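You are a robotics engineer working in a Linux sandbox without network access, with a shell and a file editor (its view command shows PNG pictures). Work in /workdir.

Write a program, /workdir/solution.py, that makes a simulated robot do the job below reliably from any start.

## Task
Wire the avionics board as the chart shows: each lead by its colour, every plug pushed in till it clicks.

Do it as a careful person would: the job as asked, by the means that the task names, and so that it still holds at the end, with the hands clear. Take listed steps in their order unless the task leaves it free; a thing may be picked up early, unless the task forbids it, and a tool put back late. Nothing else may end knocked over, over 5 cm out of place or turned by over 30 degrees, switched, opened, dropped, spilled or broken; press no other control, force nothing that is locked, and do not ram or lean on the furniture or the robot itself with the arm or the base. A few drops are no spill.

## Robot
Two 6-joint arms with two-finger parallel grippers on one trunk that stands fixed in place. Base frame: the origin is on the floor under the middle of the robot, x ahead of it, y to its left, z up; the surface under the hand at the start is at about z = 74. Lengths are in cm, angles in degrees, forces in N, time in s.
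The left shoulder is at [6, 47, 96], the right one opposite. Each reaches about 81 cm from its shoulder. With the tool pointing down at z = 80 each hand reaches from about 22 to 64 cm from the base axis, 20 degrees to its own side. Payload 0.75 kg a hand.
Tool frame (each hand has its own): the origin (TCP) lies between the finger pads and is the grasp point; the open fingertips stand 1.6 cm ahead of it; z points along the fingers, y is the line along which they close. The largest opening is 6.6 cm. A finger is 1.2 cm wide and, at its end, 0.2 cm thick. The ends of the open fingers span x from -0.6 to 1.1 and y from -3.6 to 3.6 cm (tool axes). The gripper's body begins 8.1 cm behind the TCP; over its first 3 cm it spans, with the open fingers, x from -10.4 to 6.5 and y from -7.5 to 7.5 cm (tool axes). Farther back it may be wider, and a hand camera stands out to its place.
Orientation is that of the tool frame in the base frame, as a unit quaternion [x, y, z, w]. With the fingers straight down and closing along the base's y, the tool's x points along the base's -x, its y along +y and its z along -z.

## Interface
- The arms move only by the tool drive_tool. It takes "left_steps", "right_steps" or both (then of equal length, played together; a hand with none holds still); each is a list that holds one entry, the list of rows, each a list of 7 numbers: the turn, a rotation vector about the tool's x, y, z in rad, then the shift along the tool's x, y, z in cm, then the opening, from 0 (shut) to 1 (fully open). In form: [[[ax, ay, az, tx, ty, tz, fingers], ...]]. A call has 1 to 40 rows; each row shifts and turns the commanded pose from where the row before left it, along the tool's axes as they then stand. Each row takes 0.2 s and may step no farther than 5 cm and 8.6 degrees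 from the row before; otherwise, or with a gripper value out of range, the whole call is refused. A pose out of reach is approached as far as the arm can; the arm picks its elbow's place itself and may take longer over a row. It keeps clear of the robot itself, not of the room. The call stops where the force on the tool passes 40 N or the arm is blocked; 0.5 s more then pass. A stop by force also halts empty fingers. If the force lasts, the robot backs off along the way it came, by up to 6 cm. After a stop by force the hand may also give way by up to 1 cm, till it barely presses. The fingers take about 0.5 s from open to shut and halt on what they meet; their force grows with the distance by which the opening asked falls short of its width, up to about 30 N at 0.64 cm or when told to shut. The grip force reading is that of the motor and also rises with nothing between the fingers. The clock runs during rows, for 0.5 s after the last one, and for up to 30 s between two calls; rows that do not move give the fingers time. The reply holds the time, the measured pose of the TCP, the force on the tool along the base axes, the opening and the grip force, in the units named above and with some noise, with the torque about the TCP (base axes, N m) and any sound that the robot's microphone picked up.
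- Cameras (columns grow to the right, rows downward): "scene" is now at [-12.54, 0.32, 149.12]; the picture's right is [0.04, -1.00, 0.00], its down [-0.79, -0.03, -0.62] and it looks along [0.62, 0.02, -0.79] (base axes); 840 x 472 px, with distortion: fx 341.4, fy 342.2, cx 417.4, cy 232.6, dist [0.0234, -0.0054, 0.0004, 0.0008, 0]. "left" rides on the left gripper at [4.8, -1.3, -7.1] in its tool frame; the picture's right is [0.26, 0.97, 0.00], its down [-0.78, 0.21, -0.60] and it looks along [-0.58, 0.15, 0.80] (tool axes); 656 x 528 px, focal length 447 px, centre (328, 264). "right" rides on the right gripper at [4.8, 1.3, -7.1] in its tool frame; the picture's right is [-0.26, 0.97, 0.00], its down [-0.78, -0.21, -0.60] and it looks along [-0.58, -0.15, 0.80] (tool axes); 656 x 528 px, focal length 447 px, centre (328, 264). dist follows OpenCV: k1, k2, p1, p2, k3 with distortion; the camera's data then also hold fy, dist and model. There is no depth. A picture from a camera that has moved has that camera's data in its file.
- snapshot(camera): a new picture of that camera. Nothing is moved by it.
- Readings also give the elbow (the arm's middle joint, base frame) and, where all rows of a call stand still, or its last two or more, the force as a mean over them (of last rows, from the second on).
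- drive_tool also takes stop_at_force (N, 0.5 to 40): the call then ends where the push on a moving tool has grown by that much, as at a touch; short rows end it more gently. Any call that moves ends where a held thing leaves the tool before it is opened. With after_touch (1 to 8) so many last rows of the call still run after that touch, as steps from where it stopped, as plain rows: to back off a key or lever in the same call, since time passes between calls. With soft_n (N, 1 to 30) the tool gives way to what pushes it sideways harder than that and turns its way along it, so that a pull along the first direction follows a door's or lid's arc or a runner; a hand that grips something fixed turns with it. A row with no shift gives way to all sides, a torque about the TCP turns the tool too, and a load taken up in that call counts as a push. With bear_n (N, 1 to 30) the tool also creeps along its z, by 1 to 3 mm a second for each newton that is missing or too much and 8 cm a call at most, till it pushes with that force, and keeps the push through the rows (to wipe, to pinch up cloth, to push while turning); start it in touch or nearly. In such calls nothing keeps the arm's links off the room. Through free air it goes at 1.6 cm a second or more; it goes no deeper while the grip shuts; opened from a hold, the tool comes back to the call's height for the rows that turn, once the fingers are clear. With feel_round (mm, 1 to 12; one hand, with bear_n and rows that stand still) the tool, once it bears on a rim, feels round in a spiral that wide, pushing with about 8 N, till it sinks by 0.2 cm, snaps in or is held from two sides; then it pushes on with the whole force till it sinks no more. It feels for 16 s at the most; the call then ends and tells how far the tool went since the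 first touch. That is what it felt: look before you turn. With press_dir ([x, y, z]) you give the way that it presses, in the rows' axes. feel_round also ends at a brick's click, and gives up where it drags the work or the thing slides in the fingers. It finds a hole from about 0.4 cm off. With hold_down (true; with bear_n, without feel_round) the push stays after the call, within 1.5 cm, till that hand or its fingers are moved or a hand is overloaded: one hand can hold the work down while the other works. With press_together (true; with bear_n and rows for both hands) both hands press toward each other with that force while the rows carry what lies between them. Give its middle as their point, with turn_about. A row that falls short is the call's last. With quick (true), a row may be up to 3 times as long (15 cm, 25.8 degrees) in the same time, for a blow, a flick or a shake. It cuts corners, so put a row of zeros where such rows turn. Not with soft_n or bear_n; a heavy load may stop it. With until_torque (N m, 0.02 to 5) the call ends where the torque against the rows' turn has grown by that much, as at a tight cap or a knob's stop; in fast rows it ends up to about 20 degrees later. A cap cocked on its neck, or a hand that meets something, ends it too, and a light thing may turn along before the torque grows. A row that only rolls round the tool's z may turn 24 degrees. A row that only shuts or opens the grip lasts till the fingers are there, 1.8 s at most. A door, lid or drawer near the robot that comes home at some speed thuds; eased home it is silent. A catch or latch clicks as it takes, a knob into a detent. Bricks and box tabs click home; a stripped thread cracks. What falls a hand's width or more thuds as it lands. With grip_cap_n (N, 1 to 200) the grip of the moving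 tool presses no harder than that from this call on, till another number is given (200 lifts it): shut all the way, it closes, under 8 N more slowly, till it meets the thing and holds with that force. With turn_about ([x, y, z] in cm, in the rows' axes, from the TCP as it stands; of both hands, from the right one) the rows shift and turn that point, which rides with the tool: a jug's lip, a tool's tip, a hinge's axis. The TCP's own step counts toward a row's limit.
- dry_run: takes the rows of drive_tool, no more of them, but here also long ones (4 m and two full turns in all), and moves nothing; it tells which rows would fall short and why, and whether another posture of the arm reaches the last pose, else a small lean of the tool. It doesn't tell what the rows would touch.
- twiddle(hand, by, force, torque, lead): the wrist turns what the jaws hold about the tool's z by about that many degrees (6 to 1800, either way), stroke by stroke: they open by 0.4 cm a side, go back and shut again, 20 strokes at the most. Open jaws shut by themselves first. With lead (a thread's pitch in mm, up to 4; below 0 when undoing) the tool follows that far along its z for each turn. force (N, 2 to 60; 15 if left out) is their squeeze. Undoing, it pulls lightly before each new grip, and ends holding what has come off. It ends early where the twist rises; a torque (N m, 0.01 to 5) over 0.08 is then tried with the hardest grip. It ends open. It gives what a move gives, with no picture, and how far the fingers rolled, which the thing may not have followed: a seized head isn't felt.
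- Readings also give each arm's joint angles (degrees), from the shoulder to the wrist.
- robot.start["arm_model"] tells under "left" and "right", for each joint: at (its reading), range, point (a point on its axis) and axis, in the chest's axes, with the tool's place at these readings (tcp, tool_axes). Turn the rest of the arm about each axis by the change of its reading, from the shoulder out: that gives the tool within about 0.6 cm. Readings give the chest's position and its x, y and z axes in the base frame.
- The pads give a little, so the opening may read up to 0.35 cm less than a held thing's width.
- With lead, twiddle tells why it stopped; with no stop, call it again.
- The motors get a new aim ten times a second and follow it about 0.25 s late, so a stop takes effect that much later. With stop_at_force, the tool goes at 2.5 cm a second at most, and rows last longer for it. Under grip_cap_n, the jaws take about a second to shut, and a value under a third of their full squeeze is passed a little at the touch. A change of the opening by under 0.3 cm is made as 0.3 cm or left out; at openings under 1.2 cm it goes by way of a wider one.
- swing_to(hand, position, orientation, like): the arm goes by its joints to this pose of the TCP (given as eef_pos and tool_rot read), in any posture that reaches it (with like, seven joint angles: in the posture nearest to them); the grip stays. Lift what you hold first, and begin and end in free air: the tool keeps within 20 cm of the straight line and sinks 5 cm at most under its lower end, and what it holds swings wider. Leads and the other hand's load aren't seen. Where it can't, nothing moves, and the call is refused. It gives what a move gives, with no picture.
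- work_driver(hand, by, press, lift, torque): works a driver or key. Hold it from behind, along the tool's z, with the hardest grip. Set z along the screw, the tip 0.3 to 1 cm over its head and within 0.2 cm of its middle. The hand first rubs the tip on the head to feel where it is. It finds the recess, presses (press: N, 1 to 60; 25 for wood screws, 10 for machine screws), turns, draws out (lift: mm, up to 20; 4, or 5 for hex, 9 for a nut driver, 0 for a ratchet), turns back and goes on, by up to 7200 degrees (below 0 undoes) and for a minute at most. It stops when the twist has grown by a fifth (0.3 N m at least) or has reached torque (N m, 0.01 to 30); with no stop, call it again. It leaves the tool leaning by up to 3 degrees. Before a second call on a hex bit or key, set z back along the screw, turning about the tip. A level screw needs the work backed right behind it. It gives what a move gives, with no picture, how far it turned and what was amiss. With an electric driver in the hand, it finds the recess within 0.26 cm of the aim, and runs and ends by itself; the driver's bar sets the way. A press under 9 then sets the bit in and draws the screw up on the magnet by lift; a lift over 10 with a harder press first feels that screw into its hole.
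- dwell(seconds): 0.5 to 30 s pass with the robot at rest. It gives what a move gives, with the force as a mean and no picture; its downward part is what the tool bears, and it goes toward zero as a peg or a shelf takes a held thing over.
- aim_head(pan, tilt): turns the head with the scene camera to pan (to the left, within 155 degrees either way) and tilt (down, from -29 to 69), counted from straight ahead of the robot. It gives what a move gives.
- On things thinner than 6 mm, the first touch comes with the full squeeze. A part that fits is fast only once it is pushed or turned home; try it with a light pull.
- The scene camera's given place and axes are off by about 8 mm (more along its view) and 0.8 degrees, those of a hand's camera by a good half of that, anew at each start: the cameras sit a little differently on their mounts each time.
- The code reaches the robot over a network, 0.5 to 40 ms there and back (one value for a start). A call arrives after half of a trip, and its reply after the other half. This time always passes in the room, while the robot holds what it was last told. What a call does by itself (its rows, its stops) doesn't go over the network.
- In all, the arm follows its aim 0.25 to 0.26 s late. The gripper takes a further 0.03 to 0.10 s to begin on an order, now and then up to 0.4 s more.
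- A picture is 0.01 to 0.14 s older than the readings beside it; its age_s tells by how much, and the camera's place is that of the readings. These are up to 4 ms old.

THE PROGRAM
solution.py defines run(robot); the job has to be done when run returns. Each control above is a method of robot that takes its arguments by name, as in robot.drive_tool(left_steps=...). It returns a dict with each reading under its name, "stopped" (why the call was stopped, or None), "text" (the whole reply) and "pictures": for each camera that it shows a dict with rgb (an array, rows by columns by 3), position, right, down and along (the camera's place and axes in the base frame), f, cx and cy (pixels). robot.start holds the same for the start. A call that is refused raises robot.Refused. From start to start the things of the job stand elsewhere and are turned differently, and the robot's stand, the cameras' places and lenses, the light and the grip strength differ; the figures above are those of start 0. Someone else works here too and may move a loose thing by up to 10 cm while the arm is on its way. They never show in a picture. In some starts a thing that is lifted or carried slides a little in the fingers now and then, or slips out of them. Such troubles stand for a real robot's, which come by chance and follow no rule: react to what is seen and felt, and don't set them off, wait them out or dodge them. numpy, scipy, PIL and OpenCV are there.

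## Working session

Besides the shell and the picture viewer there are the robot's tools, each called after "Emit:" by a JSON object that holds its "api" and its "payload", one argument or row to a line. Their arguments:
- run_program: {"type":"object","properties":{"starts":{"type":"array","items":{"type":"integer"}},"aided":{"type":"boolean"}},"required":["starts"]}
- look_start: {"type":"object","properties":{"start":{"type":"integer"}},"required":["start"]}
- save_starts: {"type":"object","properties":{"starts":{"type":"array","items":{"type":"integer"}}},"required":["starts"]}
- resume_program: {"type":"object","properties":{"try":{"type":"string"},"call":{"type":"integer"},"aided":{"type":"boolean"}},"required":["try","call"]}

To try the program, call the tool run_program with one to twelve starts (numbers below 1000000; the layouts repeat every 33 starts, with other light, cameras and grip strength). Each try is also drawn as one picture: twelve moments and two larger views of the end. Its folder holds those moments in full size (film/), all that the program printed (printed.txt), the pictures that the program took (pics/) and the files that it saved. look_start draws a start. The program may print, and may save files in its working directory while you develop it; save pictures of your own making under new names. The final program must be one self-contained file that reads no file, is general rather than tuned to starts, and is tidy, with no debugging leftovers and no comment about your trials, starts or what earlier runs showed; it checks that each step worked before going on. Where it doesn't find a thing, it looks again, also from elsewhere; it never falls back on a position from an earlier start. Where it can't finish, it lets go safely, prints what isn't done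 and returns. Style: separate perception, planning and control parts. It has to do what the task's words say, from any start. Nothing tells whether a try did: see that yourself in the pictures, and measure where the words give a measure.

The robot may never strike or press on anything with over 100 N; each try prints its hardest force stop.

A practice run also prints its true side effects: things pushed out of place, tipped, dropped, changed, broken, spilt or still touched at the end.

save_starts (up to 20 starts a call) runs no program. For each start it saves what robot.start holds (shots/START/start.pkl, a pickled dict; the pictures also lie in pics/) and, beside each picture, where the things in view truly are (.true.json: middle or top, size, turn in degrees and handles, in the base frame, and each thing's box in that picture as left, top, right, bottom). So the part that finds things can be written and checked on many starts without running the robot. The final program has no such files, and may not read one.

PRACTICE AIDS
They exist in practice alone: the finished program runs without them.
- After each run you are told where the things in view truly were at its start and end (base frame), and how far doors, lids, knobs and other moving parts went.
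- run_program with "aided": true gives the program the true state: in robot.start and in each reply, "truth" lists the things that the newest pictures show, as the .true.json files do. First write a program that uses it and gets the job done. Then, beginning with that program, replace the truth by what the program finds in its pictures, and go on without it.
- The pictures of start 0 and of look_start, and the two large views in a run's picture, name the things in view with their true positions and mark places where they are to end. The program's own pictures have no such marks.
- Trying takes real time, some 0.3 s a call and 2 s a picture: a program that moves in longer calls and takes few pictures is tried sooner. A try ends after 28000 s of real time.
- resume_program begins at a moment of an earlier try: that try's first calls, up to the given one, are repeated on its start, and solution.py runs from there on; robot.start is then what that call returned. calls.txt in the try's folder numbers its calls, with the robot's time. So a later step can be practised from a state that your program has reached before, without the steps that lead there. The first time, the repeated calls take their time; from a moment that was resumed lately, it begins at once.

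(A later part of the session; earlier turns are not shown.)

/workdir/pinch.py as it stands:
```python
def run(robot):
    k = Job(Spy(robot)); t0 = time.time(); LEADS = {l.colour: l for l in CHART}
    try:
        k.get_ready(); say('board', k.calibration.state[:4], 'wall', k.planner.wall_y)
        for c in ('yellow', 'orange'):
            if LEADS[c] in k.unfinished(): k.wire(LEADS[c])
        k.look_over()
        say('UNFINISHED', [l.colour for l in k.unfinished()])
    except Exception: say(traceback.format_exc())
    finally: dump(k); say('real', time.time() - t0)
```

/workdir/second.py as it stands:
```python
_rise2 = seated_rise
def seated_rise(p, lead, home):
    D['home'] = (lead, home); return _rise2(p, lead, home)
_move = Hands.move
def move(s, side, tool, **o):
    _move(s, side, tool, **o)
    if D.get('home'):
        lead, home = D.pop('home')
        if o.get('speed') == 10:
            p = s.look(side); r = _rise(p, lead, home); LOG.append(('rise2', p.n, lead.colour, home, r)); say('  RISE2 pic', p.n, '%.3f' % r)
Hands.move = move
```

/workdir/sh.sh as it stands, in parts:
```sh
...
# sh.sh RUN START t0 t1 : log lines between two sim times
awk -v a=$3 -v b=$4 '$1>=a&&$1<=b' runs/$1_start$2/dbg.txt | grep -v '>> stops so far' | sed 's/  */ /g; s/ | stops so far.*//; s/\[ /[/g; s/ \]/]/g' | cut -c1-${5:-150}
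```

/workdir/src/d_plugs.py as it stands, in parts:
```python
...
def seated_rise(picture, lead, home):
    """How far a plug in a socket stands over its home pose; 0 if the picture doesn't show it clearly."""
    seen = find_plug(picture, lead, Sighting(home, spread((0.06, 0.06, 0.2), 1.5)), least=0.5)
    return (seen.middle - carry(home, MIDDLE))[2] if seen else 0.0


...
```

Emit:
{"api": "run_program", "payload": {
  "starts": [8096,4,8,28,44,170,171,172,176,181],
  "aided": true
}}

```text
start 8096: the program ran to its end; ended at 99 s after 70 calls; force stops 0; side effects: av yellow lead a is still touched; picture: runs/037_start8096/film.png
truly, at the start (base frame, cm): yellow lead middle [42.5, 24.3, 74.3]; yellow plug middle [28.6, 22.6, 74.6], turned -85.0 degrees; yellow plug middle [56.4, 24.9, 74.6], turned -86.0 degrees; green lead middle [41.8, -28.7, 74.3]; green plug middle [28.5, -25.1, 74.6], turned -107.0 degrees; green plug middle [55.6, -30.2, 74.6], turned -102.0 degrees; orange lead middle [52.3, 24.2, 74.3]; orange plug middle [39.0, 20.0, 74.6], turned -75.0 degrees; orange plug middle [65.9, 27.4, 74.6], turned -74.0 degrees; blue lead middle [42.3, -37.8, 74.3]; blue plug middle [28.5, -35.4, 74.6], turned -98.0 degrees; blue plug middle [56.2, -39.1, 74.6], turned -98.0 degrees; white lead middle [43.8, 19.1, 74.3]; white plug middle [31.0, 14.9, 74.5], turned -61.0 degrees; white plug middle [57.3, 20.1, 74.5], turned -83.0 degrees; red lead middle [51.3, -47.6, 74.3]
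truly, at the end (base frame, cm): yellow lead middle [52.0, 5.2, 88.8]; yellow plug middle [50.3, 13.0, 88.2], turned -169.0 degrees; yellow plug middle [50.3, 0.8, 78.3], turned 133.0 degrees; green lead middle [41.8, -28.7, 74.3]; green plug middle [28.5, -25.1, 74.6], turned -107.0 degrees; green plug middle [55.6, -30.2, 74.6], turned -102.0 degrees; orange lead middle [52.2, 24.6, 74.3]; orange plug middle [39.0, 20.0, 74.6], turned -75.0 degrees; blue lead middle [42.3, -37.8, 74.3]; blue plug middle [28.5, -35.4, 74.6], turned -98.0 degrees; white lead middle [43.8, 19.1, 74.3]; white plug middle [31.0, 14.9, 74.5], turned -61.0 degrees; white plug middle [57.3, 20.1, 74.5], turned -83.0 degrees; red lead middle [51.3, -47.6, 74.3]; red plug middle [38.0, -51.1, 74.6], turned -73.0 degrees; red plug middle [64.2, -42.9, 74.6], turned -73.0 degrees

start 4: the program ran to its end; ended at 110 s after 71 calls; force stops 0; side effects: av black lead a is still touched; picture: runs/037_start4/film.png
truly, at the start (base frame, cm): yellow lead middle [46.6, 26.0, 74.3]; yellow plug middle [32.8, 24.4, 74.6], turned -89.0 degrees; yellow plug middle [60.5, 26.5, 74.6], turned -88.0 degrees; green lead middle [46.1, -29.5, 74.3]; green plug middle [32.2, -29.2, 74.6], turned -89.0 degrees; green plug middle [60.1, -28.6, 74.6], turned -89.0 degrees; orange lead middle [35.9, 38.4, 74.3]; orange plug middle [22.0, 37.7, 74.6], turned -90.0 degrees; orange plug middle [49.9, 37.9, 74.6], turned -90.0 degrees; blue lead middle [38.4, -39.1, 74.3]; blue plug middle [24.4, -38.6, 74.6], turned -90.0 degrees; blue plug middle [52.3, -38.5, 74.6], turned -90.0 degrees; white lead middle [34.2, 22.1, 74.3]; white plug middle [47.9, 22.4, 74.5], turned -86.0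 degrees; red lead middle [43.4, -46.9, 74.3]; red plug middle [30.4, -42.4, 74.6], turned -107.0 degrees
truly, at the end (base frame, cm): yellow lead middle [46.6, 26.0, 74.3]; yellow plug middle [32.8, 24.4, 74.6], turned -89.0 degrees; yellow plug middle [60.5, 26.5, 74.6], turned -88.0 degrees; green lead middle [46.1, -29.5, 74.3]; green plug middle [32.2, -29.2, 74.6], turned -89.0 degrees; green plug middle [60.1, -28.6, 74.6], turned -89.0 degrees; orange lead middle [35.9, 38.4, 74.3]; orange plug middle [22.0, 37.7, 74.6], turned -90.0 degrees; blue lead middle [38.4, -39.1, 74.3]; blue plug middle [24.4, -38.6, 74.6], turned -90.0 degrees; white lead middle [34.2, 22.2, 74.3]; white plug middle [20.6, 20.7, 74.5], turned -86.0 degrees; white plug middle [47.9, 22.5, 74.5], turned -87.0 degrees; red lead middle [43.4, -46.9, 74.3]; red plug middle [30.4, -42.4, 74.6], turned -107.0 degrees; black lead middle [35.5, 3.2, 87.1]

start 8: the program ran to its end; ended at 102 s after 72 calls; force stops 0; side effects: av yellow lead a is still touched; picture: runs/037_start8/film.png
truly, at the start (base frame, cm): yellow lead middle [38.3, 25.2, 74.3]; yellow plug middle [24.4, 23.8, 74.6], turned -86.0 degrees; yellow plug middle [52.3, 25.5, 74.6], turned -86.0 degrees; green lead middle [43.6, -33.7, 74.3]; green plug middle [30.4, -29.4, 74.6], turned -105.0 degrees; green plug middle [57.2, -36.9, 74.6], turned -106.0 degrees; orange lead middle [45.5, 37.3, 74.3]; orange plug middle [31.9, 40.0, 74.6], turned -99.0 degrees; orange plug middle [58.2, 32.0, 74.6], turned -109.0 degrees; blue lead middle [34.8, -39.5, 74.3]; blue plug middle [20.8, -38.9, 74.6], turned -90.0 degrees; blue plug middle [48.7, -39.0, 74.6], turned -90.0 degrees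; white lead middle [46.0, 19.9, 74.3]; white plug middle [32.3, 20.0, 74.5], turned -93.0 degrees; white plug middle [59.6, 18.6, 74.5], turned -93.0 degrees; red lead middle [42.4, -46.0, 74.3]
truly, at the end (base frame, cm): yellow lead middle [44.9, 3.7, 88.2]; yellow plug middle [46.3, 11.2, 88.0], turned -169.0 degrees; yellow plug middle [40.3, 0.8, 78.3], turned 121.0 degrees; green lead middle [43.6, -33.7, 74.3]; green plug middle [30.4, -29.4, 74.6], turned -105.0 degrees; green plug middle [57.2, -36.9, 74.6], turned -106.0 degrees; orange lead middle [45.5, 37.3, 74.3]; orange plug middle [31.9, 40.0, 74.6], turned -99.0 degrees; orange plug middle [58.2, 32.0, 74.6], turned -109.0 degrees; blue lead middle [34.8, -39.5, 74.3]; blue plug middle [20.8, -38.9, 74.6], turned -90.0 degrees; white lead middle [46.0, 19.9, 74.3]; white plug middle [32.3, 20.0, 74.5], turned -93.0 degrees; red plug middle [28.7, -45.3, 74.6], turned -90.0 degrees; red plug middle [56.1, -45.5, 74.6], turned -90.0 degrees; black lead middle [46.8, 37.7, 74.4]

start 28: the program ran to its end; ended at 99 s after 70 calls; force stops 0; side effects: av yellow lead b is still touched; picture: runs/037_start28/film.png
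truly, at the start (base frame, cm): yellow lead middle [51.1, 21.0, 74.3]; yellow plug middle [37.3, 19.0, 74.6], turned -84.0 degrees; yellow plug middle [65.0, 22.0, 74.6], turned -84.0 degrees; green lead middle [54.7, -39.2, 74.4]; green plug middle [41.8, -33.9, 74.6], turned -108.0 degrees; green plug middle [68.0, -43.4, 74.6], turned -109.0 degrees; orange lead middle [45.8, 31.6, 74.3]; orange plug middle [31.8, 31.2, 74.6], turned -91.0 degrees; orange plug middle [59.7, 30.8, 74.6], turned -91.0 degrees; blue lead middle [45.7, -43.7, 74.3]; blue plug middle [31.8, -43.0, 74.6], turned -90.0 degrees; blue plug middle [59.7, -43.2, 74.6], turned -90.0 degrees; white lead middle [43.6, 16.2, 74.3]; white plug middle [30.0, 14.4, 74.5], turned -85.0 degrees; white plug middle [57.3, 16.9, 74.5], turned -85.0 degrees; red lead middle [42.0, -50.8, 74.3]
truly, at the end (base frame, cm): yellow lead middle [48.6, 2.3, 87.9]; yellow plug middle [50.3, -4.2, 78.3], turned -134.0 degrees; yellow plug middle [50.9, 7.7, 88.3], turned -19.0 degrees; green lead middle [54.7, -39.2, 74.4]; green plug middle [68.0, -43.4, 74.6], turned -109.0 degrees; orange lead middle [45.8, 31.6, 74.3]; orange plug middle [31.8, 31.2, 74.6], turned -91.0 degrees; orange plug middle [59.7, 30.8, 74.6], turned -91.0 degrees; blue lead middle [45.7, -43.7, 74.3]; blue plug middle [31.8, -43.0, 74.6], turned -90.0 degrees; blue plug middle [59.7, -43.2, 74.6], turned -90.0 degrees; white lead middle [43.6, 16.0, 74.3]; white plug middle [30.0, 14.4, 74.5], turned -86.0 degrees; white plug middle [57.3, 16.9, 74.5], turned -84.0 degrees; red lead middle [42.0, -50.8, 74.3]; red plug middle [28.3, -49.6, 74.6], turned -93.0 degrees

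start 44: the program ran to its end; ended at 97 s after 69 calls; force stops 0; side effects: av yellow lead a is still touched; picture: runs/037_start44/film.png
truly, at the start (base frame, cm): yellow lead middle [42.5, 24.3, 74.3]; yellow plug middle [28.6, 22.6, 74.6], turned -85.0 degrees; yellow plug middle [56.4, 24.9, 74.6], turned -86.0 degrees; green lead middle [41.8, -28.7, 74.3]; green plug middle [28.5, -25.1, 74.6], turned -107.0 degrees; green plug middle [55.6, -30.2, 74.6], turned -102.0 degrees; orange lead middle [52.3, 24.2, 74.3]; orange plug middle [39.0, 20.0, 74.6], turned -75.0 degrees; orange plug middle [65.9, 27.4, 74.6], turned -74.0 degrees; blue lead middle [42.3, -37.8, 74.3]; blue plug middle [28.5, -35.4, 74.6], turned -98.0 degrees; blue plug middle [56.2, -39.1, 74.6], turned -98.0 degrees; white lead middle [43.8, 19.1, 74.3]; white plug middle [31.0, 14.9, 74.5], turned -61.0 degrees; white plug middle [57.3, 20.1, 74.5], turned -83.0 degrees; red lead middle [51.3, -47.6, 74.3]
truly, at the end (base frame, cm): yellow lead middle [52.0, 5.1, 88.8]; yellow plug middle [50.3, 12.9, 88.3], turned -170.0 degrees; yellow plug middle [50.3, 0.8, 78.2], turned 142.0 degrees; green lead middle [41.8, -28.7, 74.3]; green plug middle [28.5, -25.1, 74.6], turned -107.0 degrees; green plug middle [55.6, -30.2, 74.6], turned -102.0 degrees; orange lead middle [52.2, 24.5, 74.3]; orange plug middle [39.0, 20.0, 74.6], turned -75.0 degrees; blue lead middle [42.3, -37.8, 74.3]; blue plug middle [28.5, -35.4, 74.6], turned -98.0 degrees; white lead middle [43.8, 19.1, 74.3]; white plug middle [31.0, 14.9, 74.5], turned -61.0 degrees; white plug middle [57.3, 20.1, 74.5], turned -83.0 degrees; red plug middle [38.0, -51.1, 74.6], turned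 -73.0 degrees; red plug middle [64.2, -42.9, 74.6], turned -73.0 degrees; black lead middle [45.1, 33.9, 74.3]

start 170: the program ran to its end; ended at 97 s after 68 calls; force stops 0; side effects: av yellow lead a is still touched; picture: runs/037_start170/film.png
truly, at the start (base frame, cm): yellow lead middle [42.9, 27.8, 74.3]; yellow plug middle [29.0, 27.3, 74.6], turned -90.0 degrees; yellow plug middle [56.9, 27.2, 74.6], turned -90.0 degrees; green lead middle [44.8, -31.8, 74.3]; green plug middle [30.9, -31.1, 74.6], turned -90.0 degrees; green plug middle [58.8, -31.2, 74.6], turned -90.0 degrees; orange lead middle [56.9, 39.2, 74.3]; orange plug middle [43.3, 42.2, 74.6], turned -105.0 degrees; orange plug middle [70.2, 35.1, 74.6], turned -105.0 degrees; blue lead middle [48.5, -38.9, 74.3]; blue plug middle [34.6, -38.4, 74.6], turned -90.0 degrees; blue plug middle [62.5, -38.4, 74.6], turned -90.0 degrees; white lead middle [42.6, 20.6, 74.3]; white plug middle [29.2, 17.9, 74.5], turned -81.0 degrees; white plug middle [56.3, 22.2, 74.5], turned -81.0 degrees; red lead middle [52.5, -44.2, 74.3]
truly, at the end (base frame, cm): yellow lead middle [51.9, 5.2, 88.9]; yellow plug middle [50.4, 13.1, 88.3], turned -169.0 degrees; yellow plug middle [50.3, 0.8, 78.2], turned 134.0 degrees; green lead middle [44.8, -31.8, 74.3]; green plug middle [30.9, -31.1, 74.6], turned -90.0 degrees; green plug middle [58.8, -31.2, 74.6], turned -90.0 degrees; orange lead middle [56.9, 39.2, 74.3]; orange plug middle [43.3, 42.2, 74.6], turned -105.0 degrees; orange plug middle [70.2, 35.1, 74.6], turned -105.0 degrees; blue plug middle [34.6, -38.4, 74.6], turned -90.0 degrees; blue plug middle [62.5, -38.4, 74.6], turned -90.0 degrees; white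 lead middle [42.6, 20.6, 74.3]; white plug middle [29.2, 17.9, 74.5], turned -81.0 degrees; white plug middle [56.3, 22.2, 74.5], turned -81.0 degrees; red plug middle [38.8, -44.7, 74.6], turned -85.0 degrees; red plug middle [66.2, -42.5, 74.6], turned -85.0 degrees

start 171: the program ran to its end; ended at 135 s after 95 calls; force stops 0; side effects: av yellow lead b is still touched; picture: runs/037_start171/film.png
truly, at the start (base frame, cm): yellow lead middle [33.0, 23.6, 74.3]; yellow plug middle [46.9, 25.1, 74.6], turned -82.0 degrees; green lead middle [36.6, -28.6, 74.3]; green plug middle [22.7, -29.1, 74.6], turned -85.0 degrees; green plug middle [50.5, -26.9, 74.6], turned -85.0 degrees; orange lead middle [40.9, 39.4, 74.3]; orange plug middle [27.1, 37.4, 74.6], turned -84.0 degrees; orange plug middle [54.9, 40.4, 74.6], turned -84.0 degrees; blue lead middle [44.2, -44.0, 74.3]; blue plug middle [31.1, -49.1, 74.6], turned -67.0 degrees; blue plug middle [56.7, -38.0, 74.6], turned -67.0 degrees; white lead middle [45.9, 25.6, 74.3]; white plug middle [32.2, 25.3, 74.5], turned -90.0 degrees; white plug middle [59.6, 24.8, 74.5], turned -91.0 degrees; red lead middle [33.6, -46.9, 74.3]; red plug middle [46.5, -51.7, 74.6], turned -113.0 degrees
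truly, at the end (base frame, cm): yellow lead middle [38.4, 6.3, 88.5]; yellow plug middle [40.3, 0.8, 78.3], turned -84.0 degrees; yellow plug middle [40.5, 12.7, 88.0], turned -19.0 degrees; green lead middle [36.6, -28.6, 74.3]; green plug middle [22.7, -29.1, 74.6], turned -85.0 degrees; green plug middle [50.5, -26.9, 74.6], turned -85.0 degrees; orange lead middle [40.9, 39.4, 74.3]; orange plug middle [27.1, 37.4, 74.6], turned -84.0 degrees; orange plug middle [54.9, 40.4, 74.6], turned -84.0 degrees; blue lead middle [44.2, -44.0, 74.3]; blue plug middle [31.1, -49.1, 74.6], turned -67.0 degrees; blue plug middle [56.7, -38.0, 74.6], turned -67.0 degrees; white lead middle [46.0, 25.7, 74.3]; white plug middle [32.4, 25.4, 74.5], turned -87.0 degrees; white plug middle [59.7, 24.8, 74.5], turned -91.0 degrees; red lead middle [33.6, -46.9, 74.3]

start 172: the program ran to its end; ended at 103 s after 73 calls; force stops 0; side effects: av yellow lead a is still touched; picture: runs/037_start172/film.png
truly, at the start (base frame, cm): yellow lead middle [38.8, 20.7, 74.3]; yellow plug middle [24.9, 19.9, 74.6], turned -89.0 degrees; yellow plug middle [52.8, 20.4, 74.6], turned -89.0 degrees; green lead middle [49.4, -37.5, 74.3]; green plug middle [35.5, -37.3, 74.6], turned -88.0 degrees; green plug middle [63.4, -36.5, 74.6], turned -88.0 degrees; orange lead middle [49.6, 33.2, 74.3]; orange plug middle [36.0, 30.1, 74.6], turned -80.0 degrees; orange plug middle [63.4, 35.2, 74.6], turned -80.0 degrees; blue lead middle [40.0, -45.6, 74.3]; blue plug middle [26.1, -45.1, 74.6], turned -90.0 degrees; blue plug middle [54.0, -45.0, 74.6], turned -90.0 degrees; white lead middle [41.0, 15.0, 74.3]; white plug middle [27.5, 12.6, 74.5], turned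 -82.0 degrees; white plug middle [54.7, 16.4, 74.5], turned -82.0 degrees; red lead middle [48.7, -50.1, 74.3]
truly, at the end (base frame, cm): yellow lead middle [46.5, -0.2, 88.8]; yellow plug middle [45.4, 7.9, 87.9], turned 161.0 degrees; yellow plug middle [45.3, -4.2, 78.2], turned 124.0 degrees; green lead middle [49.4, -37.5, 74.3]; green plug middle [63.4, -36.5, 74.6], turned -88.0 degrees; orange lead middle [49.6, 33.2, 74.3]; orange plug middle [36.0, 30.1, 74.6], turned -80.0 degrees; orange plug middle [63.4, 35.2, 74.6], turned -80.0 degrees; blue lead middle [40.0, -45.6, 74.3]; blue plug middle [26.1, -45.1, 74.6], turned -90.0 degrees; white lead middle [41.0, 15.0, 74.3]; white plug middle [27.5, 12.6, 74.5], turned -82.0 degrees; white plug middle [54.7, 16.4, 74.5], turned -82.0 degrees; red plug middle [34.9, -50.7, 74.6], turned -85.0 degrees; red plug middle [62.3, -48.2, 74.6], turned -85.0 degrees; black lead middle [51.2, 26.6, 74.3]

start 176: the program ran to its end; ended at 95 s after 71 calls; force stops 0; side effects: av yellow lead a is still touched; picture: runs/037_start176/film.png
truly, at the start (base frame, cm): yellow lead middle [42.5, 24.3, 74.3]; yellow plug middle [28.6, 22.6, 74.6], turned -85.0 degrees; yellow plug middle [56.4, 24.9, 74.6], turned -86.0 degrees; green lead middle [41.8, -28.7, 74.3]; green plug middle [28.5, -25.1, 74.6], turned -107.0 degrees; green plug middle [55.6, -30.2, 74.6], turned -102.0 degrees; orange lead middle [52.3, 24.2, 74.3]; orange plug middle [39.0, 20.0, 74.6], turned -75.0 degrees; orange plug middle [65.9, 27.4, 74.6], turned -74.0 degrees; blue lead middle [42.3, -37.8, 74.3]; blue plug middle [28.5, -35.4, 74.6], turned -98.0 degrees; blue plug middle [56.2, -39.1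, 74.6], turned -98.0 degrees; white lead middle [43.8, 19.1, 74.3]; white plug middle [31.0, 14.9, 74.5], turned -61.0 degrees; white plug middle [57.3, 20.1, 74.5], turned -83.0 degrees; red lead middle [51.3, -47.6, 74.3]
truly, at the end (base frame, cm): yellow lead middle [51.9, 4.7, 89.0]; yellow plug middle [50.6, 12.5, 88.5], turned -168.0 degrees; yellow plug middle [50.3, 0.8, 78.3], turned 134.0 degrees; green lead middle [41.8, -28.7, 74.3]; green plug middle [28.5, -25.1, 74.6], turned -107.0 degrees; green plug middle [55.6, -30.2, 74.6], turned -102.0 degrees; orange lead middle [52.1, 24.5, 74.3]; orange plug middle [39.0, 20.0, 74.6], turned -74.0 degrees; blue lead middle [42.3, -37.8, 74.3]; blue plug middle [28.5, -35.4, 74.6], turned -98.0 degrees; white lead middle [43.8, 19.1, 74.3]; white plug middle [31.0, 14.9, 74.5], turned -61.0 degrees; white plug middle [57.3, 20.1, 74.5], turned -83.0 degrees; red plug middle [38.0, -51.1, 74.6], turned -73.0 degrees; red plug middle [64.2, -42.9, 74.6], turned -73.0 degrees; black lead middle [45.1, 33.9, 74.3]

start 181: the program ran to its end; ended at 98 s after 67 calls; force stops 0; side effects: av yellow lead a is still touched; picture: runs/037_start181/film.png
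truly, at the start (base frame, cm): yellow lead middle [53.0, 28.7, 74.3]; yellow plug middle [39.0, 28.5, 74.6], turned -92.0 degrees; yellow plug middle [66.9, 27.7, 74.6], turned -92.0 degrees; green lead middle [50.6, -34.2, 74.3]; green plug middle [37.6, -29.3, 74.6], turned -107.0 degrees; green plug middle [64.1, -37.6, 74.6], turned -103.0 degrees; orange lead middle [49.7, 39.7, 74.3]; orange plug middle [35.9, 41.9, 74.6], turned -102.0 degrees; orange plug middle [63.3, 36.3, 74.6], turned -102.0 degrees; blue lead middle [41.8, -40.0, 74.3]; blue plug middle [27.9, -39.7, 74.6], turned -89.0 degrees; blue plug middle [55.7, -39.1, 74.6], turned -89.0 degrees; white lead middle [53.7, 21.9, 74.3]; white plug middle [40.1, 23.4, 74.5], turned -99.0 degrees; white plug middle [67.2, 19.3, 74.5], turned -99.0 degrees; red lead middle [43.5, -47.1, 74.3]
truly, at the end (base frame, cm): yellow lead middle [47.1, 5.0, 88.7]; yellow plug middle [45.3, 12.6, 88.1], turned -169.0 degrees; yellow plug middle [45.3, 0.8, 78.3], turned 130.0 degrees; green lead middle [50.6, -34.2, 74.3]; green plug middle [64.1, -37.6, 74.6], turned -103.0 degrees; orange lead middle [49.7, 39.7, 74.3]; orange plug middle [35.9, 41.9, 74.6], turned -102.0 degrees; orange plug middle [63.3, 36.3, 74.6], turned -102.0 degrees; blue lead middle [41.8, -40.0, 74.3]; blue plug middle [27.9, -39.7, 74.6], turned -89.0 degrees; blue plug middle [55.7, -39.1, 74.6], turned -89.0 degrees; white lead middle [53.7, 21.9, 74.3]; white plug middle [40.1, 23.4, 74.5], turned -99.0 degrees; white plug middle [67.2, 19.3, 74.5], turned -99.0 degrees; red lead middle [43.5, -47.1, 74.3]; red plug middle [30.0, -49.8, 74.6], turned -76.0 degrees
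```

```bash
cd /workdir && grep -A25 Traceback runs/037_start8/dbg.txt | tail -8 | cut -c1-160; sed -i 's/spread((0.06, 0.06, 0.2), 1.5)), least=0.5)/spread((0.06, 0.06, 0.2), 1.5)), (), 0.5)/' src/d_plugs.py; python fake.py pinch.py 11; grep "Traceback\|UNFIN\|RISE\|!!" fake/11.txt; ./build.sh dbg.py second.py pinch.py
```

```text
  File "solution.py", line 2462, in seated_rise
    D['home'] = (lead, home); return _rise2(p, lead, home)
                                     ~~~~~~^^^^^^^^^^^^^^^
  File "solution.py", line 2456, in seated_rise
    r = _rise(p, lead, home); LOG.append(('rise', p.n, lead.colour, home, r))
  File "solution.py", line 625, in seated_rise
    seen = find_plug(picture, lead, Sighting(home, spread((0.06, 0.06, 0.2), 1.5)), least=0.5)
TypeError: find_plug() got an unexpected keyword argument 'least'. Did you mean 'lead'?
   70 c66   RISE pic 27 yellow 0.000 true None
   86 c79   RISE pic 29 yellow 0.000 true None
  126 c118   RISE pic 42 orange 0.000 true None
  142 c131   RISE pic 44 orange 0.000 true None
  157 c143 UNFINISHED ['green', 'blue', 'white', 'purple', 'red', 'black']
  157 c143 !! cpu 14.160753726959229
```

Emit:
{"api": "run_program", "payload": {
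  "starts": [8096,8,28,44,170,172,176,181],
  "aided": true
}}

```text
start 8096: the program ran to its end; ended at 240 s after 197 calls; force stops 0; side effects: none; picture: runs/038_start8096/film.png
truly, at the start (base frame, cm): yellow lead middle [42.5, 24.3, 74.3]; yellow plug middle [28.6, 22.6, 74.6], turned -85.0 degrees; yellow plug middle [56.4, 24.9, 74.6], turned -86.0 degrees; green lead middle [41.8, -28.7, 74.3]; green plug middle [28.5, -25.1, 74.6], turned -107.0 degrees; green plug middle [55.6, -30.2, 74.6], turned -102.0 degrees; orange lead middle [52.3, 24.2, 74.3]; orange plug middle [39.0, 20.0, 74.6], turned -75.0 degrees; orange plug middle [65.9, 27.4, 74.6], turned -74.0 degrees; blue lead middle [42.3, -37.8, 74.3]; blue plug middle [28.5, -35.4, 74.6], turned -98.0 degrees; blue plug middle [56.2, -39.1, 74.6], turned -98.0 degrees; white lead middle [43.8, 19.1, 74.3]; white plug middle [31.0, 14.9, 74.5], turned -61.0 degrees; white plug middle [57.3, 20.1, 74.5], turned -83.0 degrees; red lead middle [51.3, -47.6, 74.3]
truly, at the end (base frame, cm): yellow lead middle [55.8, 4.5, 80.7]; yellow plug middle [55.3, 11.0, 78.3], turned -91.0 degrees; yellow plug middle [50.3, 0.8, 78.3], turned 142.0 degrees; green lead middle [41.8, -28.7, 74.3]; green plug middle [28.5, -25.1, 74.6], turned -107.0 degrees; green plug middle [55.6, -30.2, 74.6], turned -102.0 degrees; orange lead middle [51.6, -1.2, 85.5]; orange plug middle [50.3, -5.6, 78.3], turned -155.0 degrees; orange plug middle [55.3, 1.0, 78.3], turned 30.0 degrees; blue lead middle [42.3, -37.8, 74.3]; blue plug middle [28.5, -35.4, 74.6], turned -98.0 degrees; blue plug middle [56.2, -39.1, 74.6], turned -98.0 degrees; white lead middle [43.9, 19.0, 74.3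]; white plug middle [31.0, 14.8, 74.5], turned -63.0 degrees; white plug middle [57.4, 20.1, 74.5], turned -84.0 degrees; red lead middle [51.3, -47.6, 74.3]

start 8: the program ran to its end; ended at 264 s after 211 calls; force stops 0; side effects: none; picture: runs/038_start8/film.png
truly, at the start (base frame, cm): yellow lead middle [38.3, 25.2, 74.3]; yellow plug middle [24.4, 23.8, 74.6], turned -86.0 degrees; yellow plug middle [52.3, 25.5, 74.6], turned -86.0 degrees; green lead middle [43.6, -33.7, 74.3]; green plug middle [30.4, -29.4, 74.6], turned -105.0 degrees; green plug middle [57.2, -36.9, 74.6], turned -106.0 degrees; orange lead middle [45.5, 37.3, 74.3]; orange plug middle [31.9, 40.0, 74.6], turned -99.0 degrees; orange plug middle [58.2, 32.0, 74.6], turned -109.0 degrees; blue lead middle [34.8, -39.5, 74.3]; blue plug middle [20.8, -38.9, 74.6], turned -90.0 degrees; blue plug middle [48.7, -39.0, 74.6], turned -90.0 degrees; white lead middle [46.0, 19.9, 74.3]; white plug middle [32.3, 20.0, 74.5], turned -93.0 degrees; white plug middle [59.6, 18.6, 74.5], turned -93.0 degrees; red lead middle [42.4, -46.0, 74.3]
truly, at the end (base frame, cm): yellow lead middle [46.3, 5.0, 82.6]; yellow plug middle [45.3, 11.0, 78.3], turned -103.0 degrees; yellow plug middle [40.3, 0.8, 78.3], turned 130.0 degrees; green lead middle [43.6, -33.7, 74.3]; green plug middle [30.4, -29.4, 74.6], turned -105.0 degrees; green plug middle [57.2, -36.9, 74.6], turned -106.0 degrees; orange lead middle [45.4, 37.2, 74.3]; orange plug middle [31.8, 40.1, 74.6], turned -99.0 degrees; orange plug middle [58.3, 32.0, 74.6], turned -109.0 degrees; blue lead middle [34.8, -39.5, 74.3]; blue plug middle [20.8, -38.9, 74.6], turned -90.0 degrees; blue plug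 middle [48.7, -39.0, 74.6], turned -90.0 degrees; white lead middle [46.0, 19.9, 74.3]; white plug middle [32.3, 20.0, 74.5], turned -93.0 degrees; white plug middle [59.6, 18.6, 74.5], turned -93.0 degrees; red lead middle [42.4, -46.0, 74.3]

start 28: the program ran to its end; ended at 209 s after 161 calls; force stops 0; side effects: none; picture: runs/038_start28/film.png
truly, at the start (base frame, cm): yellow lead middle [51.1, 21.0, 74.3]; yellow plug middle [37.3, 19.0, 74.6], turned -84.0 degrees; yellow plug middle [65.0, 22.0, 74.6], turned -84.0 degrees; green lead middle [54.7, -39.2, 74.4]; green plug middle [41.8, -33.9, 74.6], turned -108.0 degrees; green plug middle [68.0, -43.4, 74.6], turned -109.0 degrees; orange lead middle [45.8, 31.6, 74.3]; orange plug middle [31.8, 31.2, 74.6], turned -91.0 degrees; orange plug middle [59.7, 30.8, 74.6], turned -91.0 degrees; blue lead middle [45.7, -43.7, 74.3]; blue plug middle [31.8, -43.0, 74.6], turned -90.0 degrees; blue plug middle [59.7, -43.2, 74.6], turned -90.0 degrees; white lead middle [43.6, 16.2, 74.3]; white plug middle [30.0, 14.4, 74.5], turned -85.0 degrees; white plug middle [57.3, 16.9, 74.5], turned -85.0 degrees; red lead middle [42.0, -50.8, 74.3]
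truly, at the end (base frame, cm): yellow lead middle [55.8, -0.8, 82.8]; yellow plug middle [50.3, -4.2, 78.3], turned -134.0 degrees; yellow plug middle [55.3, 6.0, 78.3], turned 81.0 degrees; green lead middle [54.7, -39.2, 74.4]; green plug middle [41.8, -33.9, 74.6], turned -108.0 degrees; green plug middle [68.0, -43.4, 74.6], turned -109.0 degrees; orange lead middle [55.6, -9.6, 83.6]; orange plug middle [55.3, -4.0, 78.3], turned -149.0 degrees; orange plug middle [50.3, -10.6, 78.2], turned 100.0 degrees; blue lead middle [45.7, -43.7, 74.3]; blue plug middle [31.8, -43.0, 74.6], turned -90.0 degrees; blue plug middle [59.7, -43.2, 74.6], turned -90.0 degrees; white lead middle [43.6, 16.0, 74.3]; white plug middle [30.0, 14.4, 74.5], turned -86.0 degrees; white plug middle [57.3, 16.9, 74.5], turned -84.0 degrees; red lead middle [42.0, -50.8, 74.3]

start 44: the program ran to its end; ended at 243 s after 199 calls; force stops 0; side effects: none; picture: runs/038_start44/film.png
truly, at the start (base frame, cm): yellow lead middle [42.5, 24.3, 74.3]; yellow plug middle [28.6, 22.6, 74.6], turned -85.0 degrees; yellow plug middle [56.4, 24.9, 74.6], turned -86.0 degrees; green lead middle [41.8, -28.7, 74.3]; green plug middle [28.5, -25.1, 74.6], turned -107.0 degrees; green plug middle [55.6, -30.2, 74.6], turned -102.0 degrees; orange lead middle [52.3, 24.2, 74.3]; orange plug middle [39.0, 20.0, 74.6], turned -75.0 degrees; orange plug middle [65.9, 27.4, 74.6], turned -74.0 degrees; blue lead middle [42.3, -37.8, 74.3]; blue plug middle [28.5, -35.4, 74.6], turned -98.0 degrees; blue plug middle [56.2, -39.1, 74.6], turned -98.0 degrees; white lead middle [43.8, 19.1, 74.3]; white plug middle [31.0, 14.9, 74.5], turned -61.0 degrees; white plug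 middle [57.3, 20.1, 74.5], turned -83.0 degrees; red lead middle [51.3, -47.6, 74.3]
truly, at the end (base frame, cm): yellow lead middle [55.7, 4.4, 80.5]; yellow plug middle [55.3, 11.0, 78.3], turned -91.0 degrees; yellow plug middle [50.3, 0.8, 78.3], turned 143.0 degrees; green lead middle [41.8, -28.7, 74.3]; green plug middle [28.5, -25.1, 74.6], turned -107.0 degrees; green plug middle [55.6, -30.2, 74.6], turned -102.0 degrees; orange lead middle [50.2, -0.3, 81.9]; orange plug middle [50.3, -5.6, 78.3], turned -142.0 degrees; orange plug middle [55.3, 1.0, 78.3], turned 30.0 degrees; blue lead middle [42.3, -37.8, 74.3]; blue plug middle [28.5, -35.4, 74.6], turned -98.0 degrees; blue plug middle [56.2, -39.1, 74.6], turned -98.0 degrees; white lead middle [44.0, 18.8, 74.3]; white plug middle [31.0, 14.8, 74.5], turned -67.0 degrees; white plug middle [57.6, 20.1, 74.5], turned -84.0 degrees; red lead middle [51.3, -47.6, 74.3]

start 170: the program ran to its end; ended at 226 s after 173 calls; force stops 0; side effects: none; picture: runs/038_start170/film.png
truly, at the start (base frame, cm): yellow lead middle [42.9, 27.8, 74.3]; yellow plug middle [29.0, 27.3, 74.6], turned -90.0 degrees; yellow plug middle [56.9, 27.2, 74.6], turned -90.0 degrees; green lead middle [44.8, -31.8, 74.3]; green plug middle [30.9, -31.1, 74.6], turned -90.0 degrees; green plug middle [58.8, -31.2, 74.6], turned -90.0 degrees; orange lead middle [56.9, 39.2, 74.3]; orange plug middle [43.3, 42.2, 74.6], turned -105.0 degrees; orange plug middle [70.2, 35.1, 74.6], turned -105.0 degrees; blue lead middle [48.5, -38.9, 74.3]; blue plug middle [34.6, -38.4, 74.6], turned -90.0 degrees; blue plug middle [62.5, -38.4, 74.6], turned -90.0 degrees; white lead middle [42.6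, 20.6, 74.3]; white plug middle [29.2, 17.9, 74.5], turned -81.0 degrees; white plug middle [56.3, 22.2, 74.5], turned -81.0 degrees; red lead middle [52.5, -44.2, 74.3]
truly, at the end (base frame, cm): yellow lead middle [56.3, 5.2, 82.7]; yellow plug middle [55.3, 11.0, 78.3], turned -90.0 degrees; yellow plug middle [50.3, 0.8, 78.3], turned 158.0 degrees; green lead middle [44.8, -31.8, 74.3]; green plug middle [30.9, -31.1, 74.6], turned -90.0 degrees; green plug middle [58.8, -31.2, 74.6], turned -90.0 degrees; orange lead middle [58.7, 42.1, 74.3]; orange plug middle [47.2, 50.1, 74.6], turned -126.0 degrees; orange plug middle [69.8, 33.5, 74.6], turned -125.0 degrees; blue lead middle [48.5, -38.9, 74.3]; blue plug middle [34.6, -38.4, 74.6], turned -90.0 degrees; blue plug middle [62.5, -38.4, 74.6], turned -90.0 degrees; white lead middle [42.6, 20.6, 74.3]; white plug middle [29.2, 17.9, 74.5], turned -81.0 degrees; white plug middle [56.3, 22.2, 74.5], turned -81.0 degrees; red lead middle [52.5, -44.2, 74.3]

start 172: the program ran to its end; ended at 376 s after 322 calls; force stops 0; side effects: none; picture: runs/038_start172/film.png
truly, at the start (base frame, cm): yellow lead middle [38.8, 20.7, 74.3]; yellow plug middle [24.9, 19.9, 74.6], turned -89.0 degrees; yellow plug middle [52.8, 20.4, 74.6], turned -89.0 degrees; green lead middle [49.4, -37.5, 74.3]; green plug middle [35.5, -37.3, 74.6], turned -88.0 degrees; green plug middle [63.4, -36.5, 74.6], turned -88.0 degrees; orange lead middle [49.6, 33.2, 74.3]; orange plug middle [36.0, 30.1, 74.6], turned -80.0 degrees; orange plug middle [63.4, 35.2, 74.6], turned -80.0 degrees; blue lead middle [40.0, -45.6, 74.3]; blue plug middle [26.1, -45.1, 74.6], turned -90.0 degrees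; blue plug middle [54.0, -45.0, 74.6], turned -90.0 degrees; white lead middle [41.0, 15.0, 74.3]; white plug middle [27.5, 12.6, 74.5], turned -82.0 degrees; white plug middle [54.7, 16.4, 74.5], turned -82.0 degrees; red lead middle [48.7, -50.1, 74.3]
truly, at the end (base frame, cm): yellow lead middle [50.6, -0.6, 79.8]; yellow plug middle [50.3, 6.0, 78.3], turned -100.0 degrees; yellow plug middle [45.3, -4.2, 78.3], turned 121.0 degrees; green lead middle [49.4, -37.5, 74.3]; green plug middle [35.5, -37.3, 74.6], turned -88.0 degrees; green plug middle [63.4, -36.5, 74.6], turned -88.0 degrees; orange lead middle [50.0, -9.6, 80.8]; orange plug middle [45.3, -10.6, 78.3], turned -123.0 degrees; orange plug middle [50.3, -4.0, 78.3], turned 138.0 degrees; blue lead middle [40.0, -45.6, 74.3]; blue plug middle [26.1, -45.1, 74.6], turned -90.0 degrees; blue plug middle [54.0, -45.0, 74.6], turned -90.0 degrees; white lead middle [41.0, 15.0, 74.3]; white plug middle [27.5, 12.6, 74.5], turned -82.0 degrees; white plug middle [54.7, 16.4, 74.5], turned -82.0 degrees; red lead middle [48.7, -50.1, 74.3]

start 176: the program ran to its end; ended at 514 s after 469 calls; force stops 1, the hardest at 44 N; side effects: none; picture: runs/038_start176/film.png
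truly, at the start (base frame, cm): yellow lead middle [42.5, 24.3, 74.3]; yellow plug middle [28.6, 22.6, 74.6], turned -85.0 degrees; yellow plug middle [56.4, 24.9, 74.6], turned -86.0 degrees; green lead middle [41.8, -28.7, 74.3]; green plug middle [28.5, -25.1, 74.6], turned -107.0 degrees; green plug middle [55.6, -30.2, 74.6], turned -102.0 degrees; orange lead middle [52.3, 24.2, 74.3]; orange plug middle [39.0, 20.0, 74.6], turned -75.0 degrees; orange plug middle [65.9, 27.4, 74.6], turned -74.0 degrees; blue lead middle [42.3, -37.8, 74.3]; blue plug middle [28.5, -35.4, 74.6], turned -98.0 degrees; blue plug middle [56.2, -39.1, 74.6], turned -98.0 degrees; white lead middle [43.8, 19.1, 74.3]; white plug middle [31.0, 14.9, 74.5], turned -61.0 degrees; white plug middle [57.3, 20.1, 74.5], turned -83.0 degrees; red lead middle [51.3, -47.6, 74.3]
truly, at the end (base frame, cm): yellow lead middle [55.4, 4.4, 79.3]; yellow plug middle [55.3, 11.0, 78.3], turned -92.0 degrees; yellow plug middle [50.3, 0.8, 78.3], turned 139.0 degrees; green lead middle [41.8, -28.7, 74.3]; green plug middle [28.5, -25.1, 74.6], turned -107.0 degrees; green plug middle [55.6, -30.2, 74.6], turned -102.0 degrees; orange lead middle [54.0, -2.4, 84.5]; orange plug middle [50.3, -5.6, 78.3], turned 109.0 degrees; orange plug middle [55.3, 1.0, 78.5], turned 120.0 degrees; blue lead middle [42.3, -37.8, 74.3]; blue plug middle [28.5, -35.4, 74.6], turned -98.0 degrees; blue plug middle [56.2, -39.1, 74.6], turned -98.0 degrees; white lead middle [43.9, 18.9, 74.3]; white plug middle [31.0, 14.8, 74.5], turned -64.0 degrees; white plug middle [57.5, 20.1, 74.5], turned -84.0 degrees; red lead middle [51.3, -47.6, 74.3]

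start 181: the program ran to its end; ended at 208 s after 156 calls; force stops 0; side effects: none; picture: runs/038_start181/film.png
truly, at the start (base frame, cm): yellow lead middle [53.0, 28.7, 74.3]; yellow plug middle [39.0, 28.5, 74.6], turned -92.0 degrees; yellow plug middle [66.9, 27.7, 74.6], turned -92.0 degrees; green lead middle [50.6, -34.2, 74.3]; green plug middle [37.6, -29.3, 74.6], turned -107.0 degrees; green plug middle [64.1, -37.6, 74.6], turned -103.0 degrees; orange lead middle [49.7, 39.7, 74.3]; orange plug middle [35.9, 41.9, 74.6], turned -102.0 degrees; orange plug middle [63.3, 36.3, 74.6], turned -102.0 degrees; blue lead middle [41.8, -40.0, 74.3]; blue plug middle [27.9, -39.7, 74.6], turned -89.0 degrees; blue plug middle [55.7, -39.1, 74.6], turned -89.0 degrees; white lead middle [53.7, 21.9, 74.3]; white plug middle [40.1, 23.4, 74.5], turned -99.0 degrees; white plug middle [67.2, 19.3, 74.5], turned -99.0 degrees; red lead middle [43.5, -47.1, 74.3]
truly, at the end (base frame, cm): yellow lead middle [50.7, 5.1, 80.0]; yellow plug middle [50.3, 11.0, 78.3], turned -101.0 degrees; yellow plug middle [45.3, 0.8, 78.3], turned 135.0 degrees; green lead middle [50.6, -34.2, 74.3]; green plug middle [37.6, -29.3, 74.6], turned -107.0 degrees; green plug middle [64.1, -37.6, 74.6], turned -103.0 degrees; orange lead middle [50.8, -4.3, 83.0]; orange plug middle [45.3, -5.6, 78.3], turned -110.0 degrees; orange plug middle [50.3, 1.0, 78.3], turned 125.0 degrees; blue lead middle [41.8, -40.0, 74.3]; blue plug middle [27.9, -39.7, 74.6], turned -89.0 degrees; blue plug middle [55.7, -39.1, 74.6], turned -89.0 degrees; white lead middle [53.7, 21.9, 74.3]; white plug middle [40.1, 23.4, 74.5], turned -99.0 degrees; white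 plug middle [67.2, 19.3, 74.5], turned -99.0 degrees; red lead middle [43.5, -47.1, 74.3]
```

```bash
cd /workdir; for d in runs/038_*; do echo "== $d"; grep "RISE\|!!\|PULL_OUT\|BRUSH\|PLUG_IN\|UNPLUG\|pop" $d/dbg.txt | sed 's/  */ /g; s/ | stops so far.*//' | awk '/RISE2/{printf " / %s", $NF; next} /PLUG_IN/{printf "\n%s %s %s %s:", $1,$4,$5,$6 $7; next} /RISE pic/{printf " [pic %s %s true %s]", $5,$7,$NF; next} {$1="";$2=""; printf " {%s}", substr($0,3,60)}'; echo; done
```

```text
== runs/038_start170

81 yellow right CH1: [pic 26 0.096 true 78.3]] / -0.021
101 yellow left AILERON: [pic 29 0.070 true 78.3]] / 0.044
162 black right 5V: [pic 43 0.024 true None] / -0.004
194 black left LOGICV: [pic 46 0.028 true None] / -0.035
== runs/038_start172

77 yellow right CH1: [pic 27 0.126 true 78.3]] / 0.175
96 yellow left AILERON: [pic 30 0.076 true 78.3]] / 0.035
150 orange right ELEVATOR: [pic 44 0.301 true 78.4]] {!! orange lead: the plug stands 0.30 cm proud of ELEVATOR} {PULL_OUT orange right ELEVATOR plug} {>> heard: pop}
178 orange right ELEVATOR: {BRUSH_OVER orange right ELEVATOR} {!! orange lead: the plug doesn't go into ELEVATOR} {!! orange lead: the plug has shifted in the fingers}
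234 orange right ELEVATOR: {BRUSH_OVER orange right ELEVATOR} {!! orange lead: the plug doesn't go into ELEVATOR} {!! orange lead: the plug has shifted in the fingers}
297 orange right ELEVATOR: {BRUSH_OVER orange right ELEVATOR} [pic 68 0.036 true 78.3]] / 0.054
344 orange left CH3: [pic 71 0.081 true 78.3]] / 0.062
== runs/038_start176

77 yellow right CH1: [pic 29 0.002 true 78.2]] / -0.007
99 yellow left AILERON: [pic 32 -0.017 true 78.2]] / -0.049
157 orange right CH3: [pic 47 -0.040 true 78.3]] / -0.036
178 orange left ELEVATOR: {!! orange lead: the plug slides in the fingers} {!! orange lead: the plug has shifted in the fingers} {UNPLUG orange CH3 plug} {PULL_OUT orange right CH3 plug} {>> heard: pop}
239 orange left ELEVATOR: [pic 59 0.198 true 78.5]] {!! orange lead: the plug stands 0.20 cm proud of ELEVATOR} {PULL_OUT orange left ELEVATOR plug} {>> heard: pop}
272 orange left ELEVATOR: {BRUSH_OVER orange left ELEVATOR} {!! orange lead: the plug slides in the fingers} {BRUSH_OVER orange left ELEVATOR} {!! orange lead: the plug slides in the fingers} {BRUSH_OVER orange left ELEVATOR} {!! orange lead: the plug doesn't go into ELEVATOR} {!! orange lead: no click from ELEVATOR}
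384 orange left ELEVATOR: {!! orange lead: the plug has shifted in the fingers}
411 orange left ELEVATOR: {BRUSH_OVER orange left ELEVATOR} {!! orange lead: a push was stopped: stopped in row 3 (left h} [pic 75 0.210 true 78.5]] {!! orange lead: the plug stands 0.21 cm proud of ELEVATOR} {PULL_OUT orange left ELEVATOR plug} {>> heard: pop}
450 orange left ELEVATOR: {BRUSH_OVER orange left ELEVATOR} [pic 78 0.211 true 78.5]] / 0.186
480 orange right CH3: [pic 83 -0.052 true 78.3]] / -0.034
== runs/038_start181

82 yellow right CH1: [pic 27 -0.020 true 78.3]] / -0.012
104 yellow left AILERON: [pic 30 -0.006 true 78.3]] / -0.012
158 orange right ELEVATOR: [pic 44 0.025 true 78.3]] / -0.003
176 orange left CH3: [pic 47 0.020 true 78.3]] / -0.008
== runs/038_start28

82 yellow right CH1: [pic 26 0.033 true 78.3]] / 0.042
103 yellow left AILERON: [pic 29 -0.003 true 78.3]] / -0.038
157 orange right CH3: [pic 43 -0.011 true 78.2]] / -0.025
179 orange left ELEVATOR: [pic 46 0.015 true 78.3]] / -0.016
== runs/038_start44

83 yellow right CH1: [pic 27 -0.007 true 78.3]] / -0.034
104 yellow left AILERON: [pic 30 -0.047 true 78.3]] / -0.043
162 orange right CH3: [pic 44 -0.018 true 78.3]] / -0.004
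183 orange left ELEVATOR: [pic 47 0.172 true 78.5]] {!! orange lead: the plug stands 0.17 cm proud of ELEVATOR} {PULL_OUT orange left ELEVATOR plug} {>> heard: pop}
207 orange left ELEVATOR: {BRUSH_OVER orange left ELEVATOR} [pic 50 -0.030 true 78.3]] / -0.046
== runs/038_start8

80 yellow right CH1: [pic 27 0.030 true 78.3]] / 0.077
101 yellow left AILERON: {BRUSH_OVER yellow left AILERON} [pic 31 0.007 true 78.3]] / -0.029
199 black right LOGICV: [pic 45 -0.039 true None] / 0.098
233 black left 5V: [pic 48 0.075 true None] / 0.025
== runs/038_start8096

78 yellow right CH1: [pic 27 -0.017 true 78.3]] / -0.046
97 yellow left AILERON: [pic 30 0.014 true 78.3]] / -0.028
154 orange right CH3: [pic 44 -0.016 true 78.3]] / -0.030
175 orange left ELEVATOR: [pic 47 0.257 true 78.5]] {!! orange lead: the plug stands 0.26 cm proud of ELEVATOR} {PULL_OUT orange left ELEVATOR plug} {>> heard: pop}
201 orange left ELEVATOR: {BRUSH_OVER orange left ELEVATOR} [pic 50 -0.031 true 78.3]] / -0.085
```

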